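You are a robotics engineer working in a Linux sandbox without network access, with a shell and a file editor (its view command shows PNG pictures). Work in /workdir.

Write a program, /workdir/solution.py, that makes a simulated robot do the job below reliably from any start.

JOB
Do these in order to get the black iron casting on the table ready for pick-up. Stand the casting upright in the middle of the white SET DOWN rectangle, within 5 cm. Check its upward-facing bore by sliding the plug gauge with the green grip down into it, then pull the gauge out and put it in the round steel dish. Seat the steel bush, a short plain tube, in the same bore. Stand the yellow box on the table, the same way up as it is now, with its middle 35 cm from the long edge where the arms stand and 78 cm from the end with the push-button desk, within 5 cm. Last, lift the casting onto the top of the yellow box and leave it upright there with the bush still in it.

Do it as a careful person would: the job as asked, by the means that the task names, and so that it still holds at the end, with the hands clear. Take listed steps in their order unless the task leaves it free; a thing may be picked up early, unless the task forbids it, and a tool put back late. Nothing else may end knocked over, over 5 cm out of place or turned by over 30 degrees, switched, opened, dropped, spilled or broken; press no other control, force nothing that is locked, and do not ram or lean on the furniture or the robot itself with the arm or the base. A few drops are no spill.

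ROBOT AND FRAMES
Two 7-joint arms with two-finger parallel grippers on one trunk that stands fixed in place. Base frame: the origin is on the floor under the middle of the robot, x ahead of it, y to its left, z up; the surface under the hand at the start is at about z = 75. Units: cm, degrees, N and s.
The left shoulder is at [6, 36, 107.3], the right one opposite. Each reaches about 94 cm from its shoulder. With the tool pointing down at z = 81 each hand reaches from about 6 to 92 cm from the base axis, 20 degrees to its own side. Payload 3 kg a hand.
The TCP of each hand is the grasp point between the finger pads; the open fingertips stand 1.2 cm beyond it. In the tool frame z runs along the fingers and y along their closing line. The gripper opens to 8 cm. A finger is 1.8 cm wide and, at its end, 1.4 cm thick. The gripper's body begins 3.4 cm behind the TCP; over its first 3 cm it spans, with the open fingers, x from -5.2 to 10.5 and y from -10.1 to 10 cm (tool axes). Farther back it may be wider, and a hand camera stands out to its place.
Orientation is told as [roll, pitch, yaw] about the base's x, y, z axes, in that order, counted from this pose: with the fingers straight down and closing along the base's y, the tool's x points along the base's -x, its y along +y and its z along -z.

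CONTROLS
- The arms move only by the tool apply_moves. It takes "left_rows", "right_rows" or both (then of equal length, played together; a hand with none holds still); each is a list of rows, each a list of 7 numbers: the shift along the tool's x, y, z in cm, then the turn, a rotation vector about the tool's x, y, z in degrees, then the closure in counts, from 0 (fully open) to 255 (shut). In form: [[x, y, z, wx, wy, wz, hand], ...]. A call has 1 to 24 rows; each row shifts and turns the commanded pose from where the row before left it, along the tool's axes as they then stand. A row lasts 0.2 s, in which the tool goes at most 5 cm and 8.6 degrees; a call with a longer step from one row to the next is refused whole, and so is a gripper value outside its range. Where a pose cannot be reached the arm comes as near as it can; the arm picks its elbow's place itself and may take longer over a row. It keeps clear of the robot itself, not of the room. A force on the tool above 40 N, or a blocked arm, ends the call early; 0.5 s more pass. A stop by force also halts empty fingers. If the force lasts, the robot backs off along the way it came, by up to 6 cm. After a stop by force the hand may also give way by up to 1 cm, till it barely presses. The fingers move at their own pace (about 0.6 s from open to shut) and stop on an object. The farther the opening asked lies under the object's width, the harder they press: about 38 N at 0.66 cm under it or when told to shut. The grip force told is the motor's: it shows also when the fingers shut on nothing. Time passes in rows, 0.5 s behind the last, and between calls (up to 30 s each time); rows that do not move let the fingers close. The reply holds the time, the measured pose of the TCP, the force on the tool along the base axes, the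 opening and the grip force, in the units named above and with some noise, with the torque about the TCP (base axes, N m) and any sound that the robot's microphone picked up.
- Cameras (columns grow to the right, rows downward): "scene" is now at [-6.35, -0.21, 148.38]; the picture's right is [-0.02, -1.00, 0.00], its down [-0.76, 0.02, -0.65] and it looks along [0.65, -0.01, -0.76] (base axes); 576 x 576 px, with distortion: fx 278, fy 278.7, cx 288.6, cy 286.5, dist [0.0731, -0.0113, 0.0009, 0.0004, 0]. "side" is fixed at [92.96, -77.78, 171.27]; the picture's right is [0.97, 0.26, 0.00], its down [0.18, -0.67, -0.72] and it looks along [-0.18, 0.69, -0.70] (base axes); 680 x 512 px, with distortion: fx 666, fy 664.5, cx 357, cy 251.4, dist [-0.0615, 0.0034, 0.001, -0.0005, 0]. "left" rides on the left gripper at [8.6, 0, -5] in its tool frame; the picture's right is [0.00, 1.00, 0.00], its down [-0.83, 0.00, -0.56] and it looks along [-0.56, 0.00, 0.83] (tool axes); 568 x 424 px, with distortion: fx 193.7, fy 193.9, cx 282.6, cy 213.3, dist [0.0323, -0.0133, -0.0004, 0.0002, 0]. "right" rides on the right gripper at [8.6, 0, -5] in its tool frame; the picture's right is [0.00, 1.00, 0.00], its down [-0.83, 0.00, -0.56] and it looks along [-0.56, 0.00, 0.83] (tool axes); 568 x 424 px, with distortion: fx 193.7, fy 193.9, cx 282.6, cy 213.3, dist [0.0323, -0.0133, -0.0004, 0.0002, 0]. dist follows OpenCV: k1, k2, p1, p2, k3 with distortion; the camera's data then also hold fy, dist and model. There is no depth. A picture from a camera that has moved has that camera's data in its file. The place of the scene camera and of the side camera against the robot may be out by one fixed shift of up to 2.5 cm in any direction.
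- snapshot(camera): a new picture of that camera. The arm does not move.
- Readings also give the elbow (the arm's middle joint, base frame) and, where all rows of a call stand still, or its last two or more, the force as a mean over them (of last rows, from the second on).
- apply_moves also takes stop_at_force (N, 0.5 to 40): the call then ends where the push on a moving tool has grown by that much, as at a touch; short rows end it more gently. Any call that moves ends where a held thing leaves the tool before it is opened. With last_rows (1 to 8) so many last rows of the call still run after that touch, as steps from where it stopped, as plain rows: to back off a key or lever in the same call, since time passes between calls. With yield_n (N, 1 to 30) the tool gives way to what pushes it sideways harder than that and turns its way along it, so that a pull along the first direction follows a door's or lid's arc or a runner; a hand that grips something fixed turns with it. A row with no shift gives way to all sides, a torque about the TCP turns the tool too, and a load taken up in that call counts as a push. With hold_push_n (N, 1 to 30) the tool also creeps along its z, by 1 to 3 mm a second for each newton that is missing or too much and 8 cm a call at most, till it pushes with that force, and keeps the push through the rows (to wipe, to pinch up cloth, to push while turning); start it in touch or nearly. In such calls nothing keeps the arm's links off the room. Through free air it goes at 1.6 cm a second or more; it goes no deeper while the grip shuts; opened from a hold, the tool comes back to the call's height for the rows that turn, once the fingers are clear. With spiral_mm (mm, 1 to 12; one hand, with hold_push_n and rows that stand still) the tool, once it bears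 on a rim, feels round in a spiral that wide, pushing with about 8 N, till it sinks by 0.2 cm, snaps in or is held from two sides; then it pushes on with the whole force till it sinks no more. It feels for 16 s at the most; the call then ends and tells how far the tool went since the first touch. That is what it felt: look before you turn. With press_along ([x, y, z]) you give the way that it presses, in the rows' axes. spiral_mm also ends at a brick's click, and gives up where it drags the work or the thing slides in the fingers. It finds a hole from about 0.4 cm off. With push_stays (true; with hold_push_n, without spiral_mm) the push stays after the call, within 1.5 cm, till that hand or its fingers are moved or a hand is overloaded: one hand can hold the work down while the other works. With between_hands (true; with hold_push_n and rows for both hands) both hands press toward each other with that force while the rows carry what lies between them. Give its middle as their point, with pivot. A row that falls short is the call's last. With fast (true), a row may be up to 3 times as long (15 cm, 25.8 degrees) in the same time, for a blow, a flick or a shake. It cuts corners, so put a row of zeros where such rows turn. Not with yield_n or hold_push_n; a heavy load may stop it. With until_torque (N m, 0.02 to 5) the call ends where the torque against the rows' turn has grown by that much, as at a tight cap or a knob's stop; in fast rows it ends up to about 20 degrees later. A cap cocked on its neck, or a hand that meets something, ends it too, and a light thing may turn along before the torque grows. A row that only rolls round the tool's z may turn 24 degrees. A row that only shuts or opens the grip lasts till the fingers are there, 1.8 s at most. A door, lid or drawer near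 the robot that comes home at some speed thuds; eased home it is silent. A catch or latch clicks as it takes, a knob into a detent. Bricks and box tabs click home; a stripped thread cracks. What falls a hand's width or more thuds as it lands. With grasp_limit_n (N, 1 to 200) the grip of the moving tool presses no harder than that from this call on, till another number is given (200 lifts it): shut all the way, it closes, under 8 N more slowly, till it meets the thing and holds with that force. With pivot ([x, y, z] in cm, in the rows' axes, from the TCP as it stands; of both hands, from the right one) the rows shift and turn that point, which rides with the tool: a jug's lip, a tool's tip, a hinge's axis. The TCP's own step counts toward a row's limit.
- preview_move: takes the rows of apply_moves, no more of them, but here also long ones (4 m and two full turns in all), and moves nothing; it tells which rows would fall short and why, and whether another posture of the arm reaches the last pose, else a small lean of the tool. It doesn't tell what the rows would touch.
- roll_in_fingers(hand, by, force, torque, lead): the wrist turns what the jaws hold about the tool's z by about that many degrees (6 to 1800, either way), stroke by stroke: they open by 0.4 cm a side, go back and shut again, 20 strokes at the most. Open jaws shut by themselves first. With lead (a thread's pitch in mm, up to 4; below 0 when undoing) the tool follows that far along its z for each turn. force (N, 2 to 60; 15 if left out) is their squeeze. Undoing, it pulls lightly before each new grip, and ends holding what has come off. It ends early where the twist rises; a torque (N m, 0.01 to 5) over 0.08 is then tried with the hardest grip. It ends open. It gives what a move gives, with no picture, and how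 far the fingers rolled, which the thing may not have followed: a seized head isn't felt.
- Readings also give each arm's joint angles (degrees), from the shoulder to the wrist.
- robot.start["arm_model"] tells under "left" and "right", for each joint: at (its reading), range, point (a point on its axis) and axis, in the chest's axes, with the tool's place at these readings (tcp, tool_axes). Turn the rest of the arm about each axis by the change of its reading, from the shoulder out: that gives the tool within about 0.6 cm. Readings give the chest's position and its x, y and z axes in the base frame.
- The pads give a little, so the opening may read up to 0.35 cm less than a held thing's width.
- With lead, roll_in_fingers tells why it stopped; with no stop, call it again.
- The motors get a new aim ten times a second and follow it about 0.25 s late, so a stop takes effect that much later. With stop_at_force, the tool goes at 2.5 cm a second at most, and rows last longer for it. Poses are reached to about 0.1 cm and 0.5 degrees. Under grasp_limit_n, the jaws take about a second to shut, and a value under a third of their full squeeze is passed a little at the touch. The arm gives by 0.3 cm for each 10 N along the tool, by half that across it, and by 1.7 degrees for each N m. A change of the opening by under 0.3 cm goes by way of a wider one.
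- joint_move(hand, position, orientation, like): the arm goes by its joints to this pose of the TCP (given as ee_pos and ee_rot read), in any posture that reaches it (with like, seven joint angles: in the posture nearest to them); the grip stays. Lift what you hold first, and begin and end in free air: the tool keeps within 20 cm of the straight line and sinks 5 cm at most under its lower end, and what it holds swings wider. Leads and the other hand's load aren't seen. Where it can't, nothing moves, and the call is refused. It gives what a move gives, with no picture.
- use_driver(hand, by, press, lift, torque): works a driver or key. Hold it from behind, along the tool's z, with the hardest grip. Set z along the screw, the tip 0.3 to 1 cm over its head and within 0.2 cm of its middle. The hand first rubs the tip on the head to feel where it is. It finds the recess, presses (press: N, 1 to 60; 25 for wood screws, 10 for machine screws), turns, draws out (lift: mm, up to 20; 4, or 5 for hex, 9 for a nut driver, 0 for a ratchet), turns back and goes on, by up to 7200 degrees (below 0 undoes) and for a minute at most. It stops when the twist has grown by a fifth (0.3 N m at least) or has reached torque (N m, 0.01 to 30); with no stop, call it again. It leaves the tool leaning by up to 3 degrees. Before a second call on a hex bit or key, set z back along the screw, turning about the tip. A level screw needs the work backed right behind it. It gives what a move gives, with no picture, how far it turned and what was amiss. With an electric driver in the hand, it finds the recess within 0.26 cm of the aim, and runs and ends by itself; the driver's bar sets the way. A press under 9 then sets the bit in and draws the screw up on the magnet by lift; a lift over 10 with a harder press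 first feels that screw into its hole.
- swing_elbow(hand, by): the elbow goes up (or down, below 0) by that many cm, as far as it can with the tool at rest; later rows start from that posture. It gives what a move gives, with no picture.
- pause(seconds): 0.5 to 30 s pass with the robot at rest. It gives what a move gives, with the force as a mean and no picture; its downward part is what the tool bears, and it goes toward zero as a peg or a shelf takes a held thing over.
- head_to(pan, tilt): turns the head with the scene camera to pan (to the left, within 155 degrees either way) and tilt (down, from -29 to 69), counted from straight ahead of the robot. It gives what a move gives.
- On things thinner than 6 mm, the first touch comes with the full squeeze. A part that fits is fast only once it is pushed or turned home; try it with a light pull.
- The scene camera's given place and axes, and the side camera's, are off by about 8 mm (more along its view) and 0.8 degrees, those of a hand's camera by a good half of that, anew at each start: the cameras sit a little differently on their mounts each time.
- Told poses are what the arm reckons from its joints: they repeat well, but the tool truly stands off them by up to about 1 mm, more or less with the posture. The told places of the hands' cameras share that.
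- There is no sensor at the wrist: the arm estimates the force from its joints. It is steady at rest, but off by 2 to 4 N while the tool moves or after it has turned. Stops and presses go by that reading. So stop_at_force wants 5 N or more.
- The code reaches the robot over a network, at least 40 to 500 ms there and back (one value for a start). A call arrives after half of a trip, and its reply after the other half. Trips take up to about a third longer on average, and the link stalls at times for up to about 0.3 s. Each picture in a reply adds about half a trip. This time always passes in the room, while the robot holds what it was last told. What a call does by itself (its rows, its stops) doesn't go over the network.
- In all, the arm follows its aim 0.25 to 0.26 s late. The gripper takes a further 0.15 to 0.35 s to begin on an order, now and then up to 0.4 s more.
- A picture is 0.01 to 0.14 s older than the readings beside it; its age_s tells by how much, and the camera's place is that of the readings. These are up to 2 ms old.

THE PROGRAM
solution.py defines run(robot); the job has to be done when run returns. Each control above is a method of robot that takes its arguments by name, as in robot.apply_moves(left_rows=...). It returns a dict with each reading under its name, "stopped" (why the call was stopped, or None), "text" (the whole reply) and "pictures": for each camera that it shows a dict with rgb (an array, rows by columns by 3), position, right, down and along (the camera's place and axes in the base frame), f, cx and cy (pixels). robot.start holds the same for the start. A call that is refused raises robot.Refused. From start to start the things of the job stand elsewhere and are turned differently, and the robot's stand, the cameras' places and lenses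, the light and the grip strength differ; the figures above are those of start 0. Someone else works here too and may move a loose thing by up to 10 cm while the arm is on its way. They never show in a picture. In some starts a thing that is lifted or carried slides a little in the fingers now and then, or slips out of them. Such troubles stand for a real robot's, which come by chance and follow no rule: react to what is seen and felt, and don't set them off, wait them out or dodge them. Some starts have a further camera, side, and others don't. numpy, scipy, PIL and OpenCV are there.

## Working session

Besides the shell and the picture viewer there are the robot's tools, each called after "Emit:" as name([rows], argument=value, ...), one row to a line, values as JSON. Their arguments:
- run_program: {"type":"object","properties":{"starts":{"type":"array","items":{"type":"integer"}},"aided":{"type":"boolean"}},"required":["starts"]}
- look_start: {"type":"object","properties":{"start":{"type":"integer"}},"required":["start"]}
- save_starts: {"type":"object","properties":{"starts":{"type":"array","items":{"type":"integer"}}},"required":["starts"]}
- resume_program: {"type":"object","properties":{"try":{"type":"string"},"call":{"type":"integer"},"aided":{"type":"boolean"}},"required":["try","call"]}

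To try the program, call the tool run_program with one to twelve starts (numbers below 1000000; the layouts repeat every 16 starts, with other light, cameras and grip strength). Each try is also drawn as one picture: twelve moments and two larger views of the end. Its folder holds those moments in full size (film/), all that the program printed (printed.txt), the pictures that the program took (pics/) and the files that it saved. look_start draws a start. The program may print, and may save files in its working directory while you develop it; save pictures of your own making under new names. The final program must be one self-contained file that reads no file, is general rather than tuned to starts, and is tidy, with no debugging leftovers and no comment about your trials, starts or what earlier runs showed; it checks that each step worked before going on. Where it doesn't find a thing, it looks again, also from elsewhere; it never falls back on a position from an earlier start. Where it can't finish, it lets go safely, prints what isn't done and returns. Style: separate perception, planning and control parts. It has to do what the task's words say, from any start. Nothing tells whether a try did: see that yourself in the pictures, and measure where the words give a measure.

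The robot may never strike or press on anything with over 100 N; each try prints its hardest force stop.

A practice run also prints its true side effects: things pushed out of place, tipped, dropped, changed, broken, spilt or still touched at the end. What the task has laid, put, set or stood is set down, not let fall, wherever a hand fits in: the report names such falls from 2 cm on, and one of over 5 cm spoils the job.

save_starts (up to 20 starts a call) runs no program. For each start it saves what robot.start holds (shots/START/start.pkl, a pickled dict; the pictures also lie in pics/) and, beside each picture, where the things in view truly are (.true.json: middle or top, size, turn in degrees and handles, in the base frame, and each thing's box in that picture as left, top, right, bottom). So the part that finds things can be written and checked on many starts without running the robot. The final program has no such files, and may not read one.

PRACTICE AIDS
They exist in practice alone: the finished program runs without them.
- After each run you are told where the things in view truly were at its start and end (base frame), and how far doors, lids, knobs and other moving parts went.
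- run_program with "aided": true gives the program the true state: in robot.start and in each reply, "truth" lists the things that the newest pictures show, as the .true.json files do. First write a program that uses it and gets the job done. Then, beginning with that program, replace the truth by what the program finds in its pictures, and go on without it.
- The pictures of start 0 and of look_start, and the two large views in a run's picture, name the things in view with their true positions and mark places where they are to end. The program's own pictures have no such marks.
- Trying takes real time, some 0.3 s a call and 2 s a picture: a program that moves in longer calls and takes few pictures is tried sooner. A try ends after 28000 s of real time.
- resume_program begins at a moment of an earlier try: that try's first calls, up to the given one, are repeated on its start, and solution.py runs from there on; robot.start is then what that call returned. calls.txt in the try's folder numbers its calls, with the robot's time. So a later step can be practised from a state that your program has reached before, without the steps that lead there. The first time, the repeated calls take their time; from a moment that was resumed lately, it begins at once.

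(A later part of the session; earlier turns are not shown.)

```bash
cd /workdir; cat src/2_planning.py
```

```text
# ======================================================================================================
# Planning
# ======================================================================================================

HOVER = 9.0  # a hand looks once more from this far over its grip
CRUISE = TABLE + 32.0  # an empty hand passes over everything on the table at this height
WALL_OPENING, BOX_OPENING = 3.8, 4.2
CAMERA_IN_TOOL, CAMERA_PITCH = np.array([8.6, 0.0, -5.0]), 34.0
AWAY, CLOSE, GONE, UNCHECKED = range(4)  # how a leg of a route stands to the thing that it works on


def lattice(xs, ys, zs):
    return np.array(list(itertools.product(xs, ys, zs)), float)


HAND_POINTS = np.vstack([
    lattice((-2.5, 0, 2.5), np.linspace(-10, 10, 11), (-3.8,)),
    lattice((-2.7, 2.7), np.linspace(-10.3, 10.3, 11), (-5.8, -7.9, -10)),
    lattice((0,), (-10.3, 10.3), (-5.8, -7.9, -10)),
    lattice((-5.2,), (-1.8, 0, 1.8), (-4.8, -6.6, -8.5)),
    lattice((8.0, 10.6), (-1.3, 1.3), (-4.8, -7.9)),
    lattice((4.5, 6.3), (-0.6, 0.6), (-7.2,))])
# Balls round the wrist and the hand, in the tool's frame: x, y, z, radius.
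WRIST_BALLS = np.array([(0, 0, -13, 4.8), (5.5, 0, -13, 3.3), (0, 0, -19, 5.2), (0, 0, -25, 5.2)])
HAND_BALLS = np.array([(0, -7, -6.5, 3.8), (0, 0, -6.5, 3.8), (0, 7, -6.5, 3.8), (9.3, 0, -6.3, 2.0)])


def finger_points(opening):
    outline = [(0, 1.2), (1.4, 1.2), (0, -0.6), (1.7, -0.6), (2.6, -2.0), (0.3, -2.0), (2.6, -3.5)]
    return np.array([(x, sign * (opening / 2 + y), z) for x in (-0.9, 0.9) for sign in (-1, 1) for y, z in outline])


def in_base(poses, points):
    """Points of the tool at many poses."""
    return poses[..., None, :3] + points @ np.swapaxes(attitude(poses), -1, -2)


def crowding(gap, margin):
    """The cost of a clearance: none when ample, steep under the margin, endless under a third of it."""
    cost = np.clip(1 - gap / (margin + 2.5), 0, None) ** 2 + 20 * np.clip(1 - gap / margin, 0, None) ** 2
    return np.where(gap < margin / 3, np.inf, cost)


class Arm:
    """The kinematics of one arm, for many postures at once."""

    def __init__(self, side, start):
        model = start["arm_model"][side]
        origin, axes = np.array(start["chest position"], float), np.array(start["chest axes"], float)
        self.inward = -1.0 if side == "left" else 1.0
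        self.at, self.limits = np.array(model["at"], float), np.array(model["range"], float)
        self.points = origin + np.array(model["point"]) @ axes
        self.axes = np.array(model["axis"]) @ axes
        self.axes /= np.linalg.norm(self.axes, axis=1, keepdims=True)
        self.tcp, self.tool = origin + np.array(model["tcp"]) @ axes, (np.array(model["tool_axes"]) @ axes).T
        self.shoulder = self.points[0]

    def forward(self, q):
        """The TCP, the tool's axes, and a point and the direction of each joint's axis."""
        turn, shift = np.tile(np.eye(3), (len(q), 1, 1)), np.zeros((len(q), 3))
        points, axes = [], []
        for point, axis, angle in zip(self.points, self.axes, np.radians(q - self.at).T):
            points.append(turn @ point + shift)
            axes.append(turn @ axis)
            cross = np.cross(np.eye(3), axis)
            turn = turn @ (np.eye(3) + np.sin(angle)[:, None, None] * cross
                           + (1 - np.cos(angle))[:, None, None] * (cross @ cross))
            shift = points[-1] - turn @ point
        return turn @ self.tcp + shift, turn @ self.tool, np.stack(points, 1), np.stack(axes, 1)

    def follow(self, posture, paths):
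        """The postures along paths of poses, by the least motion of the joints, and how far each falls short."""
        q, postures, misses = np.tile(posture, (len(paths), 1)), [], []
        for poses in np.swapaxes(paths, 0, 1):
            wanted = attitude(poses)
            for _ in range(3):
                tcp, tool, points, axes = self.forward(q)
                error = np.hstack([poses[:, :3] - tcp, 15 * np.cross(tool, wanted, axis=1).sum(2)])
                jacobian = np.concatenate([np.cross(axes, tcp[:, None] - points), 30 * axes], 2)
                normal = np.swapaxes(jacobian, 1, 2) @ jacobian + 0.3 * np.eye(6)
                step = (jacobian @ np.linalg.solve(normal, error[..., None]))[..., 0]
                q = q + np.clip(np.degrees(step), -25, 25)
            postures.append(q)
            misses.append(np.linalg.norm(error, axis=1))
        return np.stack(postures, 1), np.stack(misses, 1)

    def strain(self, q):
        """The cost of postures near a joint's stop, near full stretch or with a straight wrist."""
        room = np.minimum(q - self.limits[:, 0], self.limits[:, 1] - q).min(-1)
        room = np.minimum(room, np.minimum(q[..., 3] - 36, 2 * np.abs(q[..., 5])))
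        return np.where(room < 2, np.inf, 3 * np.clip(1 - room / 25, 0, None) ** 2)

    def balls(self, q):
        """Balls that cover the links, then the hand: their centres for each posture, and their radii."""
        tcp, tool, points, axes = self.forward(q.reshape(-1, 7))
        shoulder, upper, elbow, wrist = (points[:, i] for i in (0, 2, 3, 4))
        bar, forearm = self.inward * axes[:, 5], -axes[:, 4]
        forearm = forearm * np.sign(((elbow - wrist) * forearm).sum(1, keepdims=True))
        links = [((shoulder + upper) / 2, 7), (upper, 7), (elbow, 9), (wrist + 31 * forearm, 6.5),
                 (wrist + 22 * forearm, 6.5), (wrist + 14 * forearm + 5.5 * bar, 5),
                 (wrist + 7 * forearm + 7.5 * bar, 4.8), (wrist + 8 * bar, 5.3), (wrist, 6)]
        on_tool = np.vstack([WRIST_BALLS, HAND_BALLS])
        centres = np.concatenate([np.stack([centre for centre, _ in links], 1),
                                  tcp[:, None] + on_tool[:, :3] @ np.swapaxes(tool, 1, 2)], 1)
        return centres.reshape(q.shape[:-1] + (-1, 3)), np.array([r for _, r in links] + list(on_tool[:, 3]))

    def heading(self, point):
        return np.degrees(np.arctan2(point[1] - self.shoulder[1], point[0] - self.shoulder[0]))

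    def pose(self, point, yaw, tilt):
        """A pose with its yaw wound into the range of the last joint."""
        return np.array([*point[:3], wrap(yaw, self.heading(point) + 45 * self.inward), tilt], float)


def gap_to(name, place, points):
    """The distance from points to a thing."""
    local = to_local(place, points).astype(np.float32)
    gap = np.full(local.shape[:-1], np.inf, np.float32)
    for x0, x1, y0, y1, top, radius in SOLIDS[name]:
        dx = np.maximum(np.abs(local[..., 0] - (x0 + x1) / 2) - (x1 - x0) / 2, 0)
        dy = np.maximum(np.abs(local[..., 1] - (y0 + y1) / 2) - (y1 - y0) / 2, 0)
        aside = np.maximum(np.sqrt(dx * dx + dy * dy) - radius, 0)
        above = np.maximum(local[..., 2] - top, 0)
        gap = np.minimum(gap, np.sqrt(aside * aside + above * above))
    return gap


def subdivide(routes, counts):
    """Paths of poses along routes of waypoints, with so many steps for each leg."""
    legs = [routes[:, i, None] + (routes[:, i + 1, None] - routes[:, i, None]) * np.linspace(0, 1, n + 1)[1:, None]
            for i, n in enumerate(counts)]
    return np.concatenate(legs, 1)


def steps_for(routes):
    legs = np.abs(np.diff(routes, axis=1))
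    return np.maximum(np.ceil(np.maximum(np.linalg.norm(legs[..., :3], axis=-1) / 4,
                                         legs[..., 3:].max(-1) / 14).max(0)), 1).astype(int)


@dataclass
class Carry:
    """How two hands take the casting, how high they carry it and where they put it."""
    grips: dict  # for each hand, its pose in the casting's frame
    lead_in: dict  # for each hand, the waypoints to its hover over the grip
    height: float
    goal: np.ndarray
    routes: dict  # for each hand, all its waypoints


def grip_at(place, grip):
    """A pose given in a thing's frame, in the base frame."""
    return np.array([*to_base(place, grip[:3]), place[3] + grip[3], grip[4]])


def casting_between(start, goal, share):
    """The casting's place on a straight way along which it turns about its middle."""
    middle = to_base(start, CASTING_MIDDLE) * (1 - share) + to_base(goal, CASTING_MIDDLE) * share
    return casting_about(middle, start[3] * (1 - share) + goal[3] * share)


def casting_about(middle, yaw):
    return np.array([*to_base([*middle, yaw], np.negative(CASTING_MIDDLE)), yaw])


class Planner:
    """Chooses grips and routes that the arms reach and that keep clear of everything known."""

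    def __init__(self, rig, places):
        self.rig, self.places = rig, places
        self.arms = {side: Arm(side, rig.readings) for side in SIDES}

    # ---- judging routes ----

    def judge(self, routes, stages, opening, target=None, pinched=True, without=()):
        """The cost of each of many alternatives, given as a route for one hand or for both.

        stages tells for each leg how it stands to the target. Near a pinched target the fingers may touch it.
        """
        routes = {side: np.array(each, float) for side, each in routes.items()}
        counts = np.max([steps_for(each) for each in routes.values()], 0)
        stage = np.repeat(stages, counts)
        paths, balls, cost = {}, {}, 0.0
        for side, arm in self.arms.items():
            q = self.rig.joints(side)[None, None]
            if side in routes:
                paths[side] = subdivide(routes[side], counts)
                q, miss = arm.follow(q[0, 0], paths[side])
                travel = np.linalg.norm(np.diff(q, axis=1), axis=-1).sum(1)
                strain = np.where(miss < 0.3, arm.strain(q), np.inf)[:, stage != UNCHECKED]
                cost = cost + strain.max(1) + travel / 600
            balls[side] = arm.balls(q)
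        (left, left_radii), (right, right_radii) = balls["left"], balls["right"]
        between = np.linalg.norm(left[..., None, :] - right[..., None, :, :], axis=-1)
        between = (between - left_radii[:, None] - right_radii)[:, stage != UNCHECKED]
        cost = cost + crowding(between.min((1, 2, 3)), 1.0)
        for side in routes:
            alive = np.flatnonzero(np.isfinite(cost))
            centres, radii = balls[side]
            links = centres[alive, :, :-len(HAND_BALLS)], radii[:-len(HAND_BALLS)]
            cost[alive] += self._room(paths[side][alive], links, stage, opening, target, pinched, without)
        return cost

    def _room(self, paths, links, stage, opening, target, pinched, without):
        points = in_base(paths, np.vstack([HAND_POINTS, finger_points(opening)]))
        cost = np.zeros(len(paths))
        for name, place in self.places.items():
            if name in without:
                continue
            live = stage <= (CLOSE if name == target else GONE)
            close = (stage[live] == CLOSE) & (name == target)
            hand = gap_to(name, place, points[:, live])
            if pinched:
                hand[:, close, len(HAND_POINTS):] = np.inf
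            hand = crowding(hand.min(2, initial=np.inf), np.where(close, 0.15, 1.2))
            arm = crowding((gap_to(name, place, links[0][:, live]) - links[1]).min(2, initial=np.inf), 2.0)
            cost += hand.max(1, initial=0) + arm.max(1, initial=0)
        return cost

    def transit(self, side, goal, height):
        """Waypoints from where the hand is to a pose: up, across and down."""
        here = self.rig.pose(side)
        height = max(here[2], goal[2], height)
        return [here, raised(here, height - here[2]), raised(goal, height - goal[2]), goal]

    def _best(self, side, ends, dislikes, stages, opening, floor=0.0, **how):
        """The cheapest of some endings, each a list of poses, with the way there: cost, index and route."""
        routes = [self.transit(side, end[0], max(height, floor)) + list(end[1:])
                  for end in ends for height in (0, CRUISE)]
        cost = self.judge({side: routes}, [UNCHECKED, AWAY, AWAY] + list(stages), opening, **how)
        cost += np.repeat(dislikes, 2) + np.tile([0, 0.05], len(ends))
        best = int(np.argmin(cost))
        return cost[best], best // 2, routes[best]

    # ---- one hand ----

    def way_to(self, side, pose, without=()):
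        """The route to a pose in free air, or None."""
        cost, _, route = self._best(side, [[pose]], [0], [], self.rig.opening(side), without=without)
        return route if np.isfinite(cost) else None

    def viewpoint(self, side, point, distance, unlike=None):
        """The route to a pose from which the hand's camera sees a point, if possible from a new direction."""
        arm, ends, dislikes = self.arms[side], [], []
        for yaw, slant in itertools.product(range(0, 360, 30), (22, 36, 50)):
            sight = attitude(np.array([0, 0, 0, yaw, slant]))[:, 2]
            pose = arm.pose(np.asarray(point) - distance * sight, yaw, slant - CAMERA_PITCH + 8)
            ends.append([shifted(pose, -attitude(pose) @ CAMERA_IN_TOOL)])
            sameness = 0 if unlike is None else max(0, 1 - abs(wrap(yaw - unlike)) / 80)
            dislikes.append(slant / 40 + 3 * sameness)
        cost, _, route = self._best(side, ends, dislikes, [], self.rig.opening(side))
        return cost, route

    def over_spot(self, side, point, tilt, rise, opening, floor=0.0, **how):
        """The best heading for a hand that comes straight down on a point: its cost and the route."""
        poses = [self.arms[side].pose(point, yaw, tilt) for yaw in range(0, 360, 15)]
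        cost, _, route = self._best(side, [[raised(pose, rise), pose] for pose in poses],
                                    np.zeros(len(poses)), [CLOSE], opening, floor, **how)
        return cost, route

    @staticmethod
    def pinch_height(name, tilt):
        """The height of the TCP over the foot of a peg that it holds."""
        lean = np.radians(abs(tilt))
        return PEGS[name].length - PEGS[name].pinch + 1.2 * np.cos(lean) + 0.9 * np.sin(lean)

    def take_peg(self, side, name, tilt):
        point = raised(self.places[name], self.pinch_height(name, tilt))
        return self.over_spot(side, point, tilt, HOVER, PEGS[name].width + 2.4, target=name)

    def bring_peg(self, side, name, tilt, home):
        """The way of a held peg into the casting's bore or onto the floor of the dish."""
        depth = BORE_BOTTOM if home == "casting" else DISH_FLOOR
        pinch, clear = self.pinch_height(name, tilt), self.places[home][2] + 12.5
        if "box" in self.places and self._passes_box(self.rig.pose(side), self.places[home]):
            clear = TABLE + BOX_TOP + 2
        return self.over_spot(side, raised(self.places[home], depth + pinch), tilt, 12.5 - depth,
                              PEGS[name].width + 0.9, clear + pinch, target=home, pinched=False, without=[name])

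    def _passes_box(self, start, end):
        way = np.linspace([*start[:2], TABLE], [*end[:2], TABLE], 20)
        return gap_to("box", self.places["box"], way).min() < 3

    def hand_for_peg(self, name, homes):
        """The hand and the tilt with which a peg is best taken and brought to each of its homes."""
        best = (np.inf, None, None)
        for tilt, side in itertools.product((0, 12, -12, 24, -24, 36, -36), SIDES):
            cost = abs(tilt) / 12
            for home in homes:
                if cost < best[0]:
                    cost += self.bring_peg(side, name, tilt, home)[0]
            if cost < best[0]:
                cost += self.take_peg(side, name, tilt)[0]
            if cost < best[0]:
                best = (cost, side, tilt)
        if best[1] is None:
            raise Setback(f"no hand can take the {name} where it has to go")
        return best[1:]

    def box_slide(self, goal):
        """A pinch on the box for drawing it to a point: the hand, the grip, its width and the route to its hover."""
        place, options = self.places["box"], []
        pinches = [((-7.0, y, 18.8), tilt, 0.2, 0.0) for y in (-12.4, 12.4) for tilt in (20, 35, 50)]
        pinches += [((-5.2, 11.5, 21.3), tilt, 2.0, 1.5) for tilt in (-25, -12, 0, 15)]
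        grips = [(np.array([*point, flip, tilt if flip == 0 else -tilt]), width, dislike)
                 for point, tilt, width, dislike in pinches for flip in (0, 180)]
        for side, arm in self.arms.items():
            ends = []
            for grip, _, _ in grips:
                pose = grip_at(place, grip)
                pose = arm.pose(pose, pose[3], pose[4])
                slid = [shifted(pose, shift) for shift in box_shifts(place, goal)]
                ends.append([drawn_back(pose, HOVER), pose, *slid, drawn_back(slid[-1], HOVER)])
            cost, index, route = self._best(side, ends, [dislike for _, _, dislike in grips],
                                            [CLOSE, GONE, GONE, GONE], BOX_OPENING, target="box")
            options.append((cost, side, *grips[index][:2], route[:4]))
        best = min(options, key=lambda option: option[0])
        if not np.isfinite(best[0]):
            raise Setback("no hand can get hold of the box")
        return best[1:]

    # ---- two hands ----

    def casting_carries(self, spots):
        """Ways to carry the casting to one of some spots (middle, yaw, dislike), the best first."""
        start = self.places["casting"]
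        holds = [{tall: np.array([*TALL_WALL_GRIP, 0, tall_tilt]), low: np.array([*LOW_WALL_GRIP, 180, low_tilt])}
                 for tall, low in (SIDES, SIDES[::-1])
                 for tall_tilt, low_tilt in ((28, 22), (20, 28), (30, 28), (42, 22), (42, 28), (54, 22), (54, 28))]
        holds = [self._wound(start, hold) for hold in holds]
        lifts = [self._carry(hold, start, start[2] + 3, height) for hold in holds for height in (0, CRUISE)]
        cost = self.judge({side: [carry.routes[side][:7] for carry in lifts] for side in SIDES},
                          [UNCHECKED, AWAY, AWAY, AWAY, CLOSE, GONE], WALL_OPENING, "casting", without=self._cargo())
        cost = cost.reshape(-1, 2)
        carries, dislikes = [], []
        for hold, costs in zip(holds, cost):
            if not np.isfinite(costs.min()):
                continue
            left = grip_at(start, hold["left"])[3]
            for middle, yaw, dislike in spots:
                turn = wrap(left + yaw - start[3], self.arms["left"].heading(middle) - 60) - left
                goal = casting_about(middle, start[3] + turn)
                for height in self._carry_heights(start, goal):
                    carries.append(self._carry(hold, goal, height, (0, CRUISE)[int(costs.argmin())]))
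                    dislikes.append(dislike + (height - TABLE) / 15 + (hold["left"][4] + hold["right"][4]) / 60)
        if not carries:
            return []
        cost = np.concatenate([
            self.judge({side: [carry.routes[side] for carry in carries[i:i + 100]] for side in SIDES},
                       [UNCHECKED, AWAY, AWAY, AWAY, CLOSE] + [GONE] * 7, WALL_OPENING, "casting",
                       without=self._cargo()) for i in range(0, len(carries), 100)]) + dislikes
        self.costs = np.sort(cost)[:3]
        return [carries[i] for i in np.argsort(cost) if np.isfinite(cost[i])]

    def _wound(self, place, hold):
        """A hold whose yaws come out in the range of each wrist at this place."""
        wound = {}
        for side, grip in hold.items():
            pose = grip_at(place, grip)
            wound[side] = np.array([*grip[:3], self.arms[side].pose(pose, pose[3], 0)[3] - place[3], grip[4]])
        return wound

    def _cargo(self):
        """The things that ride in the casting."""
        return [name for name in PEGS if name in self.places and apart(self.places[name], self.places["casting"]) < 2]

    def _carry_heights(self, start, goal):
        """The lowest height at which the casting's base clears what lies on its way, and a higher one."""
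        base = lattice(np.linspace(-4, 11, 7), np.linspace(-4.7, 5.4, 5), (0,))
        swept = np.vstack([to_base(casting_between(start, goal, share), base) for share in np.linspace(0, 1, 16)])
        heights = []
        for height in TABLE + np.array([3.5, 8.0, 13.5, BOX_TOP + 3]):
            swept[:, 2] = height
            if all(gap_to(name, place, swept).min() > 2.4 for name, place in self.places.items()
                   if name not in ["casting"] + self._cargo()) and height > max(start[2], goal[2]) + 2:
                heights.append(height)
        return sorted({*heights[:1], *[height for height in heights if height > TABLE + 13][:1]})

    def _carry(self, hold, goal, height, cruise):
        start, lead_in, routes = self.places["casting"], {}, {}
        stations = [casting_between(start, goal, share) for share in np.linspace(0, 1, 5)]
        stations = [raised(station, height - station[2]) for station in stations] + [goal]
        for side, grip in hold.items():
            hover = raised(grip_at(start, grip), HOVER)
            lead_in[side] = self.transit(side, drawn_back(hover, 8), cruise) + [hover]
            routes[side] = (lead_in[side] + [grip_at(place, grip) for place in [start] + stations]
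                            + [raised(grip_at(goal, grip), HOVER)])
        return Carry(hold, lead_in, height, goal, routes)


def box_shifts(place, goal):
    """The box first comes forward, clear of the small parts beside it, and then goes along the table."""
    dx, dy = goal[0] - place[0], goal[1] - place[1]
    return [(dx, min(dy, 0), 0), (dx, dy, 0)]
```

```bash
cd /workdir; cat src/3_control.py; cat src/4_job.py; cat src/9_debug.py; cat runs/014_start0/log.txt | head -50
```

```text
# ======================================================================================================
# Control
# ======================================================================================================

FULL_OPENING = 8.0


class Rig:
    """The robot's arms, hands and cameras, with the poses that the arms were last told."""

    def __init__(self, robot):
        self.robot, self.readings = robot, robot.start
        self.aim = {side: self.measured(side) for side in SIDES}
        self.yaw = {side: self.readings[side + "_ee_rot"][2] for side in SIDES}
        self.closure = dict.fromkeys(SIDES, 0)

    # ---- readings ----

    def measured(self, side):
        turn = Rotation.from_euler("xyz", self.readings[side + "_ee_rot"], degrees=True).as_matrix()
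        return np.array(self.readings[side + "_ee_pos"], float), turn @ np.diag([-1.0, 1.0, -1.0])

    def pose(self, side):
        point, axes = self.aim[side]
        yaw = wrap(np.degrees(np.arctan2(-axes[0, 1], axes[1, 1])), self.yaw[side])
        return np.array([*point, yaw, np.degrees(np.arctan2(-axes[2, 0], -axes[2, 2]))])

    def joints(self, side):
        return np.array(self.readings[side + "_joint angles"], float)

    def opening(self, side):
        return self.readings[side + "_gripper_width"]

    def load(self, sides):
        """The weight that these hands bear."""
        return -sum(self.readings[side + "_wrist_force"][2] for side in sides)

    def holds(self, side, width):
        """Whether the fingers press on something of about this width."""
        return abs(self.opening(side) - width) < 0.45 and self.readings[side + "_finger_force"] > 8

    def picture(self, camera):
        return self.robot.snapshot(camera=camera)["pictures"][camera]

    # ---- motion ----

    def _rows(self, side, poses):
        point, axes = self.aim[side]
        rows = []
        for pose in poses:
            turned = attitude(pose)
            row = [*axes.T @ (pose[:3] - point), *Rotation.from_matrix(axes.T @ turned).as_rotvec(degrees=True)]
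            rows.append([float(value) for value in row] + [self.closure[side]])
            point, axes = pose[:3], turned
        return rows

    def play(self, paths, **options):
        """Moves hands through poses, one a row. Returns why they stopped on the way, or None."""
        for first in range(0, len(next(iter(paths.values()))), 24):
            part = {side: np.asarray(poses)[first:first + 24] for side, poses in paths.items()}
            rows = {side + "_rows": self._rows(side, poses) for side, poses in part.items()}
            self.readings = self.robot.apply_moves(**rows, **options)
            stopped = self.readings["stopped"]
            for side, poses in part.items():
                point, axes = self.measured(side)
                self.aim[side], self.yaw[side] = (poses[-1, :3], attitude(poses[-1])), poses[-1, 3]
                if "hold_push_n" in options or "now the measured one" in self.readings["text"]:
                    self.aim[side] = point, axes
                    self.yaw[side] = poses[np.linalg.norm(attitude(poses) - axes, axis=(1, 2)).argmin(), 3]
                elif stopped:
                    self.aim[side] = point, self.aim[side][1]
                elif np.linalg.norm(point - poses[-1, :3]) > 1.5:
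                    stopped = f"the {side} hand fell short"
            if stopped:
                return stopped
        return None

    def _leg(self, starts, goals, step, turn, eased):
        count = max(max(np.linalg.norm(goals[side][:3] - starts[side][:3]) / step,
                        np.linalg.norm(goals[side][3:] - starts[side][3:]) / turn) for side in goals)
        shares = progress(int(np.ceil(count * (1.55 if eased else 1) + 1e-6)), eased)
        return {side: starts[side] + (goals[side] - starts[side]) * shares[:, None] for side in goals}

    def travel(self, routes, step=4.5, turn=7.5, eased=False):
        """Moves through waypoints in free air."""
        starts, legs = {side: self.pose(side) for side in routes}, []
        for poses in zip(*routes.values()):
            goals = dict(zip(routes, poses))
            if any(np.abs(goals[side] - starts[side]).max() > 0.02 for side in goals):
                legs.append(self._leg(starts, goals, step, turn, eased))
                starts = goals
        if legs:
            self.expect_free(self.play({side: np.vstack([leg[side] for leg in legs]) for side in routes}))

    @staticmethod
    def expect_free(stopped):
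        if stopped:
            raise Setback(stopped)

    def shift(self, sides, by, **how):
        self.travel({side: [shifted(self.pose(side), by)] for side in sides}, **how)

    def feel(self, goals, force):
        """Moves slowly and straight to poses. Returns whether a hand met something on the way."""
        starts = {side: self.pose(side) for side in goals}
        stopped = self.play(self._leg(starts, goals, 0.5, 2.0, False), stop_at_force=force)
        if stopped and "as much as was asked" not in stopped:
            raise Setback(stopped)
        return stopped is not None

    def trim(self, side, pose, reach=0.0):
        """Takes out the level error of the point that hangs this far under the TCP, as the readings tell it."""
        point, axes = self.measured(side)
        down = np.array([0, 0, -reach])
        error = pose[:3] + down - (point + axes @ attitude(pose).T @ down)
        if np.hypot(*error[:2]) > 0.03:
            self.shift([side], (error[0], error[1], 0))

    def set_opening(self, sides, width):
        for side in sides:
            self.closure[side] = int(round(255 * (1 - width / FULL_OPENING)))
        self.expect_free(self.play({side: [self.pose(side)] * 5 for side in sides}))

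    def search_hole(self, side, force=8, spiral=5):
        """Presses straight down and feels round till what the hand holds sinks into a hole."""
        pose = self.pose(side)
        down = [float(value) for value in -attitude(pose)[2]]
        stopped = self.play({side: [pose] * 12}, hold_push_n=force, spiral_mm=spiral, press_along=down)
        if stopped and "left the tool" in stopped:
            raise Setback(stopped)

    def in_reach(self, routes):
        """Asks the robot whether both arms can follow these waypoints without meeting each other."""
        counts = [1 + int(max(abs(route[i + 1][3] - route[i][3]) for route in routes.values()) // 120)
                  for i in range(len(routes["left"]) - 1)]
        rows = {side + "_rows": self._rows(side, subdivide(np.array([route]), counts)[0])
                for side, route in routes.items()}
        return "fall short" not in self.robot.preview_move(**rows)["text"]


def progress(count, eased):
    """The shares of a way that are done after each of so many rows."""
    share = np.linspace(0, 1, count + 1)[1:]
    return share * share * (3 - 2 * share) if eased else share


# ======================================================================================================
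# The job
# ======================================================================================================

PARKED = {"left": np.array([38.0, 30.0, 113.0, -30.0, 0.0]), "right": np.array([38.0, -34.0, 113.0, 30.0, 0.0])}
# Poses for the survey: x and y from the middle of the rectangle, yaw and tilt.
SURVEY = {"left": [(-14, 3, 70, 0), (-14, 0, 0, -10), (-8, -2, -90, 0), (-5, -5, -165, 0)],
          "right": [(-14, -18, -45, 0), (-16, -22, 10, -5), (-10, -20, 90, 0), (-8, -15, 165, 0)]}
HEIGHTS = {"casting": BORE_TOP, "gauge": 8.0, "bush": 5.2, "dish": DISH_RIM, "box": BOX_TOP}
ATTEMPTS = 4


def other(side):
    return SIDES[1 - SIDES.index(side)]


class Job:
    def __init__(self, robot):
        self.rig = Rig(robot)
        self.eyes = Eyes(self.rig)
        self.places = {}
        self.planner = Planner(self.rig, self.places)
        self.box_goal = None
        self.held = None  # the name of the peg in a hand, and that hand

    # ---- looking ----

    def go(self, side, route):
        self.rig.travel({side: route})

    def park(self, *sides):
        for side in sides:
            if np.abs(self.rig.pose(side) - PARKED[side]).max() > 1:
                route = self.planner.way_to(side, PARKED[side])
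                self.go(side, route or self.planner.transit(side, PARKED[side], CRUISE))

    def survey(self):
        area = self.places["area"] = self.eyes.rough_area()
        views = {}
        for side in SIDES[::-1]:
            self.park(other(side))
            views[side] = []
            arm = self.planner.arms[side]
            for dx, dy, yaw, tilt in SURVEY[side]:
                out = area[:2] + (dx, dy) - arm.shoulder[:2]
                point = arm.shoulder[:2] + out * min(1, 68 / np.linalg.norm(out))
                route = self.planner.way_to(side, arm.pose([*point, CRUISE], yaw, tilt))
                if route:
                    self.go(side, route)
                    views[side].append(self.eyes.take(side))
            self.places["area"] = self.eyes.calibrate(side, views[side], area)
        self.box_goal = self.eyes.box_goal(views["left"] + views["right"], self.places["area"])
        for name in HEIGHTS:
            place = self.eyes.find(name, views["left"] + views["right"])
            if place is None:
                raise Setback(f"the {name} is not to be seen")
            self.places[name] = place

    def look(self, name, side, level=TABLE):
        """Looks at a thing from two sides and notes its place."""
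        point, views, yaw = raised(self.places[name], HEIGHTS[name])[:3], [], None
        for _ in range(2):
            cost, route = self.planner.viewpoint(side, point, 30 if name == "box" else 24, yaw)
            if np.isfinite(cost):
                self.go(side, route)
                views.append(self.eyes.take(side))
                yaw = route[-1][3]
        place = self.eyes.find(name, views, self.places[name], level)
        if place is None:
            raise Setback(f"the {name} is not where it was")
        self.places[name] = place
        return place

    def glance(self, name, side):
        """Looks at a thing from where the hand is. Notes its place and tells whether it has stayed there."""
        before = self.places[name]
        place = self.eyes.find(name, [self.eyes.take(side)], before, before[2])
        if place is None:
            self.look(name, side, before[2])
            return False
        place[3] = wrap(place[3], before[3])
        self.places[name] = place
        return apart(place, before) < 1.0 and (name not in ("casting", "box") or abs(place[3] - before[3]) < 5)

    # ---- the casting ----

    def carry_casting(self, spots):
        rig = self.rig
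        for _ in range(ATTEMPTS):
            carry = next((each for each in self.planner.casting_carries(spots)[:6] if rig.in_reach(each.routes)), None)
            if carry is None:
                raise Setback("the two hands cannot carry the casting there")
            rig.set_opening(SIDES, WALL_OPENING)
            rig.travel(carry.lead_in)
            seen = {}
            for side in SIDES:
                if self.glance("casting", side):
                    seen[side] = self.places["casting"]
                else:
                    break
            if len(seen) == 2:
                break
            rig.travel({side: [drawn_back(rig.pose(side), 10)] for side in SIDES})
        else:
            raise Setback("the casting does not stay in its place")
        grips = {side: grip_at(seen[side], carry.grips[side]) for side in SIDES}
        start = self.places["casting"] = (seen["left"] + seen["right"]) / 2
        rig.travel({side: [raised(grips[side], HOVER), raised(grips[side], 6.5)] for side in SIDES}, step=2)
        if rig.feel(grips, 9):
            raise Setback("a hand met something on its way down to the casting")
        rig.set_opening(SIDES, 0)
        if not all(rig.holds(side, 1.75) for side in SIDES):
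            raise Setback("the fingers missed the casting's walls")
        grips = {side: np.array([*to_local(start, pose[:3]), pose[3] - start[3], pose[4]])
                 for side, pose in grips.items()}
        self.move_casting(grips, raised(start, 2), 0.6)
        if rig.load(SIDES) < 0.7 * CASTING_WEIGHT:
            raise Setback("the casting did not come up")
        self.move_casting(grips, raised(start, carry.height - start[2]))
        self.move_casting(grips, raised(carry.goal, carry.height - carry.goal[2]))
        self.move_casting(grips, raised(carry.goal, 1.5))
        self.set_casting_down(3.0)
        self.places["casting"] = carry.goal
        self.leave_casting()

    def move_casting(self, grips, goal, step=2.4):
        start, cargo = self.places["casting"], self.planner._cargo()
        way = max(np.linalg.norm(goal[:3] - start[:3]) / step, abs(goal[3] - start[3]) / 6)
        stations = [casting_between(start, goal, share) for share in progress(int(np.ceil(1.5 * way + 0.01)), True)]
        self.rig.expect_free(self.rig.play({side: [grip_at(place, grips[side]) for place in stations]
                                            for side in SIDES}))
        self.places["casting"] = goal
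        for name in cargo:
            self.places[name] = raised(goal, BORE_BOTTOM)

    def set_casting_down(self, depth):
        """Lowers both hands till the casting's weight is off them."""
        rig = self.rig
        rig.feel({side: raised(rig.pose(side), -depth) for side in SIDES}, 8)
        for _ in range(8):
            if rig.load(SIDES) < 8:
                return
            rig.shift(SIDES, (0, 0, -0.25), step=0.2)
        raise Setback("the casting found nothing to stand on")

    def leave_casting(self):
        rig = self.rig
        rig.set_opening(SIDES, WALL_OPENING - 0.6)
        hover = {side: raised(rig.pose(side), HOVER) for side in SIDES}
        rig.travel({side: [hover[side]] for side in SIDES}, step=2, eased=True)
        rig.travel({side: [drawn_back(hover[side], 8)] for side in SIDES})

    def casting_to_area(self):
        middle = self.places["area"][:3]
        toward = self.planner.arms["right"].shoulder - middle
        toward = np.array([*toward[:2], 0]) / np.hypot(*toward[:2])
        self.carry_casting([(middle + off * toward, yaw + flip, off / 2 + abs(yaw - 90) / 100)
                            for off in (0, 2.5) for yaw in (60, 90, 120) for flip in (0, 180)])
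        self.park("right")
        if apart(to_base(self.look("casting", "left"), CASTING_MIDDLE), middle) > TOLERANCE - 1:
            raise Setback("the casting stands off the middle of the rectangle")

    def casting_to_box(self):
        box = self.places["box"]
        along = to_base([0, 0, 0, box[3]], (0, 1, 0))
        along = along * np.sign(along @ (self.planner.arms["left"].shoulder - box[:3]))
        top = to_base(box, BOX_TOP_MIDDLE)
        self.carry_casting([(top + off * along, box[3] + 90 + turn + flip, off / 2 + abs(turn) / 30)
                            for off in (0, 2.5) for turn in (0, -30, 30, -60, 60, 90) for flip in (0, 180)])
        self.park("left")
        self.look("casting", "right", TABLE + BOX_TOP)

    # ---- the gauge and the bush ----

    def take(self, name, homes):
        """Takes a peg by its top, with the hand that can bring it to these homes."""
        rig, peg = self.rig, PEGS[name]
        if self.held and rig.holds(self.held[1], peg.width):
            return self.held[1]
        self.held = None
        self.park(*SIDES)
        for _ in range(ATTEMPTS):
            side, tilt = self.planner.hand_for_peg(name, homes)
            self.park(other(side))
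            route = self.planner.take_peg(side, name, tilt)[1]
            rig.set_opening([side], peg.width + 2.4)
            self.go(side, route[:-1])
            if self.glance(name, side):
                break
        else:
            raise Setback(f"the {name} does not stay in its place")
        grip = np.array([*self.places[name][:2], *route[-1][2:]])
        rig.travel({side: [raised(grip, HOVER), raised(grip, peg.pinch + 1.5)]}, step=3)
        rig.trim(side, raised(grip, peg.pinch + 1.5))
        if rig.feel({side: raised(rig.pose(side), -peg.pinch - 1.5)}, 8):
            raise Setback(f"the hand met something on its way down to the {name}")
        rig.set_opening([side], 0)
        if not rig.holds(side, peg.width):
            raise Setback(f"the fingers missed the {name}")
        self.held = name, side
        rig.shift([side], (0, 0, 12.5), step=3, eased=True)
        return side

    def bring(self, name, side, home):
        """Brings the held peg over its home and returns the pose at which its foot is at the home's foot level."""
        rig = self.rig
        for _ in range(ATTEMPTS):
            tilt = rig.pose(side)[4]
            cost, route = self.planner.bring_peg(side, name, tilt, home)
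            if not np.isfinite(cost):
                raise Setback(f"the hand cannot bring the {name} to the {home}")
            rig.travel({side: route[:-1]}, step=4, eased=True)
            if self.glance(home, side):
                place = self.places[home]
                return np.array([*raised(place, self.planner.pinch_height(name, tilt))[:3], *route[-1][3:]])
        raise Setback(f"the {home} does not stay in its place")

    def slide_into_bore(self, name, side):
        rig = self.rig
        level = self.bring(name, side, "casting")
        mouth = raised(level, BORE_TOP + 1.0)
        rig.travel({side: [raised(level, 12.5), mouth]}, step=3, eased=True)
        rig.trim(side, mouth, level[2] - TABLE)
        rig.feel({side: raised(rig.pose(side), BORE_BOTTOM - BORE_TOP - 1.6)}, 6)
        if rig.measured(side)[0][2] > level[2] + BORE_BOTTOM + 1.2:
            rig.search_hole(side)
        point = rig.measured(side)[0]
        if point[2] > level[2] + BORE_BOTTOM + 1.2 or apart(point, level) > 1.0:
            raise Setback(f"the {name} did not go down into the bore")

    def let_go(self):
        name, side = self.held
        self.rig.set_opening([side], PEGS[name].width + 0.9)
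        self.held = None
        self.rig.shift([side], (0, 0, 11), step=2.5, eased=True)

    def check_bore(self):
        side = self.take("gauge", ["casting", "dish"])
        self.slide_into_bore("gauge", side)
        self.rig.shift([side], (0, 0, 4.5), step=0.8)
        self.rig.shift([side], (0, 0, 7), step=3, eased=True)

    def gauge_to_dish(self):
        side = self.take("gauge", ["dish"])
        level = self.bring("gauge", side, "dish")
        self.rig.travel({side: [raised(level, 12.5), raised(level, DISH_FLOOR + 1.6)]}, step=3, eased=True)
        if not self.rig.feel({side: raised(level, DISH_FLOOR - 1.2)}, 6):
            raise Setback("the gauge did not meet the dish's floor")
        self.let_go()
        self.places["gauge"] = raised(self.places["dish"], DISH_FLOOR)
        self.look("gauge", side, TABLE + DISH_FLOOR)

    def seat_bush(self):
        side = self.take("bush", ["casting"])
        self.slide_into_bore("bush", side)
        self.let_go()
        self.places["bush"] = raised(self.places["casting"], BORE_BOTTOM)
        self.look("bush", side, TABLE + BORE_BOTTOM)

    # ---- the box ----

    def move_box(self):
        rig = self.rig
        self.park(*SIDES)
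        self.look("box", "right")
        for _ in range(ATTEMPTS):
            side, grip, width, route = self.planner.box_slide(self.box_goal)
            self.park(other(side))
            rig.set_opening([side], BOX_OPENING)
            self.go(side, route)
            if self.glance("box", side):
                break
        else:
            raise Setback("the box does not stay in its place")
        pose = grip_at(self.places["box"], grip)
        pose[3] = wrap(pose[3], route[-1][3])
        rig.travel({side: [drawn_back(pose, HOVER), drawn_back(pose, 4.5)]}, step=3)
        if rig.feel({side: pose}, 7):
            raise Setback("the hand met something on its way to the box")
        rig.set_opening([side], 0)
        if not rig.holds(side, width):
            raise Setback("the fingers missed the box")
        rig.travel({side: [shifted(pose, by) for by in box_shifts(self.places["box"], self.box_goal)]},
                   step=1.5, eased=True)
        self.places["box"][:2] = self.box_goal
        rig.set_opening([side], BOX_OPENING)
        rig.travel({side: [drawn_back(rig.pose(side), HOVER)]}, step=2)
        self.park("left")
        if apart(self.look("box", "right"), self.box_goal) > TOLERANCE / 2:
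            raise Setback("the box stands off its place")
        self.park("right")

    # ---- the whole ----

    def do(self):
        for step in (self.survey, self.casting_to_area, self.check_bore, self.gauge_to_dish, self.seat_bush,
                     self.move_box, self.casting_to_box):
            step()
        self.park(*SIDES)


def run(robot):
    Job(robot).do()


# ---------------- practice only ----------------
import pickle, time, traceback
SHOTS, STEP = [], ['']
np.set_printoptions(precision=2, suppress=True, linewidth=200)
_log = open('log.txt', 'w')
def log(*a):
    print(*a, file=_log, flush=True)

def _picture(self, camera):
    got = self.robot.snapshot(camera=camera)
    self.truth = got.get('truth')
    SHOTS.append(dict(cam=camera, pic=got['pictures'][camera], truth=self.truth, step=STEP[0], clock=self.readings['clock'], caller=[f.name for f in traceback.extract_stack()[-6:-1]],
                      pose=self.pose(camera) if camera in SIDES else None, opening=self.opening(camera) if camera in SIDES else None))
    return got['pictures'][camera]
Rig.picture = _picture

_play = Rig.play
def play(self, paths, **o):
    s = _play(self, paths, **o); r = self.readings
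    log('   t%.0f' % r['clock'], traceback.extract_stack()[-2].name, *[(h[0], np.round(r[h + '_ee_pos'], 2).tolist(), np.round(self.pose(h)[3:]).tolist(), 'F', np.round(r[h + '_wrist_force']).astype(int).tolist(), 'w', r[h + '_gripper_width'], round(r[h + '_finger_force']), 'q', np.round(r[h + '_joint angles']).astype(int).tolist()) for h in paths], s or '')
    if s and 'as much as was asked' not in s and 'it sank' not in s: print('  STOP t%.0f' % r['clock'], s[:110])
    return s
Rig.play = play

def _wrap(cls, name, show=None, loud=False):
    f = getattr(cls, name)
    def g(self, *a, **k):
        t = time.process_time()
        if loud: STEP[0] = name; log('STEP', name)
        r = f(self, *a, **k)
        log(name, [x for x in a if isinstance(x, (str, int, float))], '->', show(self, r) if show else r, '(%.1fs)' % (time.process_time() - t))
        return r
    setattr(cls, name, g)
for _n in ('survey', 'casting_to_area', 'check_bore', 'gauge_to_dish', 'seat_bush', 'move_box', 'casting_to_box'): _wrap(Job, _n, loud=True)
_wrap(Eyes, 'find'); _wrap(Rig, 'in_reach'); _wrap(Planner, 'hand_for_peg'); _wrap(Planner, 'box_slide', lambda s, r: r[:3])
_wrap(Planner, 'take_peg', lambda s, r: (round(float(r[0]), 2), r[1][-1])); _wrap(Planner, 'bring_peg', lambda s, r: (round(float(r[0]), 2), r[1][-1]))
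_wrap(Planner, 'casting_carries', lambda s, r: (len(r), getattr(s, 'costs', None), r and (r[0].grips, r[0].height, r[0].goal)))

_run = run
def run(robot):
    try:
        _run(robot)
    except Setback as e:
        print('SETBACK in', STEP[0], e)
    finally:
        pickle.dump(SHOTS, open('shots.pkl', 'wb'))
STEP survey
   t2 travel ('l', [37.95, 29.96, 112.96], [-30.0, 0.0], 'F', [2, -1, 0], 'w', 8.0, 0, 'q', [15, -43, -3, 148, -2, 75, -17]) 
   t5 travel ('r', [51.95, -5.94, 107.07], [-45.0, 0.0], 'F', [-1, -1, 1], 'w', 8.0, 0, 'q', [8, 0, 26, 118, 0, 62, 78]) 
   t8 travel ('r', [49.99, -10.07, 107.0], [10.0, -5.0], 'F', [0, 0, 0], 'w', 8.0, 0, 'q', [7, -4, 23, 122, 3, 66, 18]) 
   t11 travel ('r', [56.03, -8.07, 107.02], [90.0, 0.0], 'F', [1, 1, 2], 'w', 8.0, 0, 'q', [7, 5, 23, 113, -2, 62, -60]) 
   t15 travel ('r', [58.03, -3.06, 107.06], [165.0, 0.0], 'F', [1, 2, 2], 'w', 8.0, 0, 'q', [6, 13, 28, 103, -7, 65, -128]) 
   t20 travel ('r', [37.99, -34.07, 113.05], [30.0, 0.0], 'F', [0, 2, 0], 'w', 8.0, 0, 'q', [-19, -46, 18, 149, 13, 77, -39]) 
   t24 travel ('l', [51.99, 14.97, 107.03], [70.0, 0.0], 'F', [1, 2, 0], 'w', 8.0, 0, 'q', [0, -8, 24, 127, 3, 60, 92]) 
   t28 travel ('l', [52.02, 11.94, 107.0], [0.0, -10.0], 'F', [2, -1, 0], 'w', 8.0, 0, 'q', [4, 0, 22, 116, 4, 72, 25]) 
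   t32 travel ('l', [58.06, 9.99, 107.06], [-90.0, 0.0], 'F', [1, -3, 0], 'w', 8.0, 0, 'q', [3, 6, 24, 111, -3, 63, -62]) 
   t35 travel ('l', [61.04, 6.99, 107.08], [-165.0, 0.0], 'F', [2, -4, 0], 'w', 8.0, 0, 'q', [1, 15, 30, 102, -8, 66, -132]) 
find ['casting'] -> [ 41.4  -4.7  75.  -53. ] (0.0s)
find ['gauge'] -> [46.2  7.  75.  77. ] (0.0s)
find ['bush'] -> [ 57.4 -18.4  75.   65. ] (0.0s)
find ['dish'] -> [ 43.7  25.   75.  170. ] (0.0s)
find ['box'] -> [ 83.9 -29.7  75.   89. ] (0.0s)
survey [] -> None (0.3s)
STEP casting_to_area
casting_carries [] -> (0, array([inf, inf, inf]), []) (0.3s)
```

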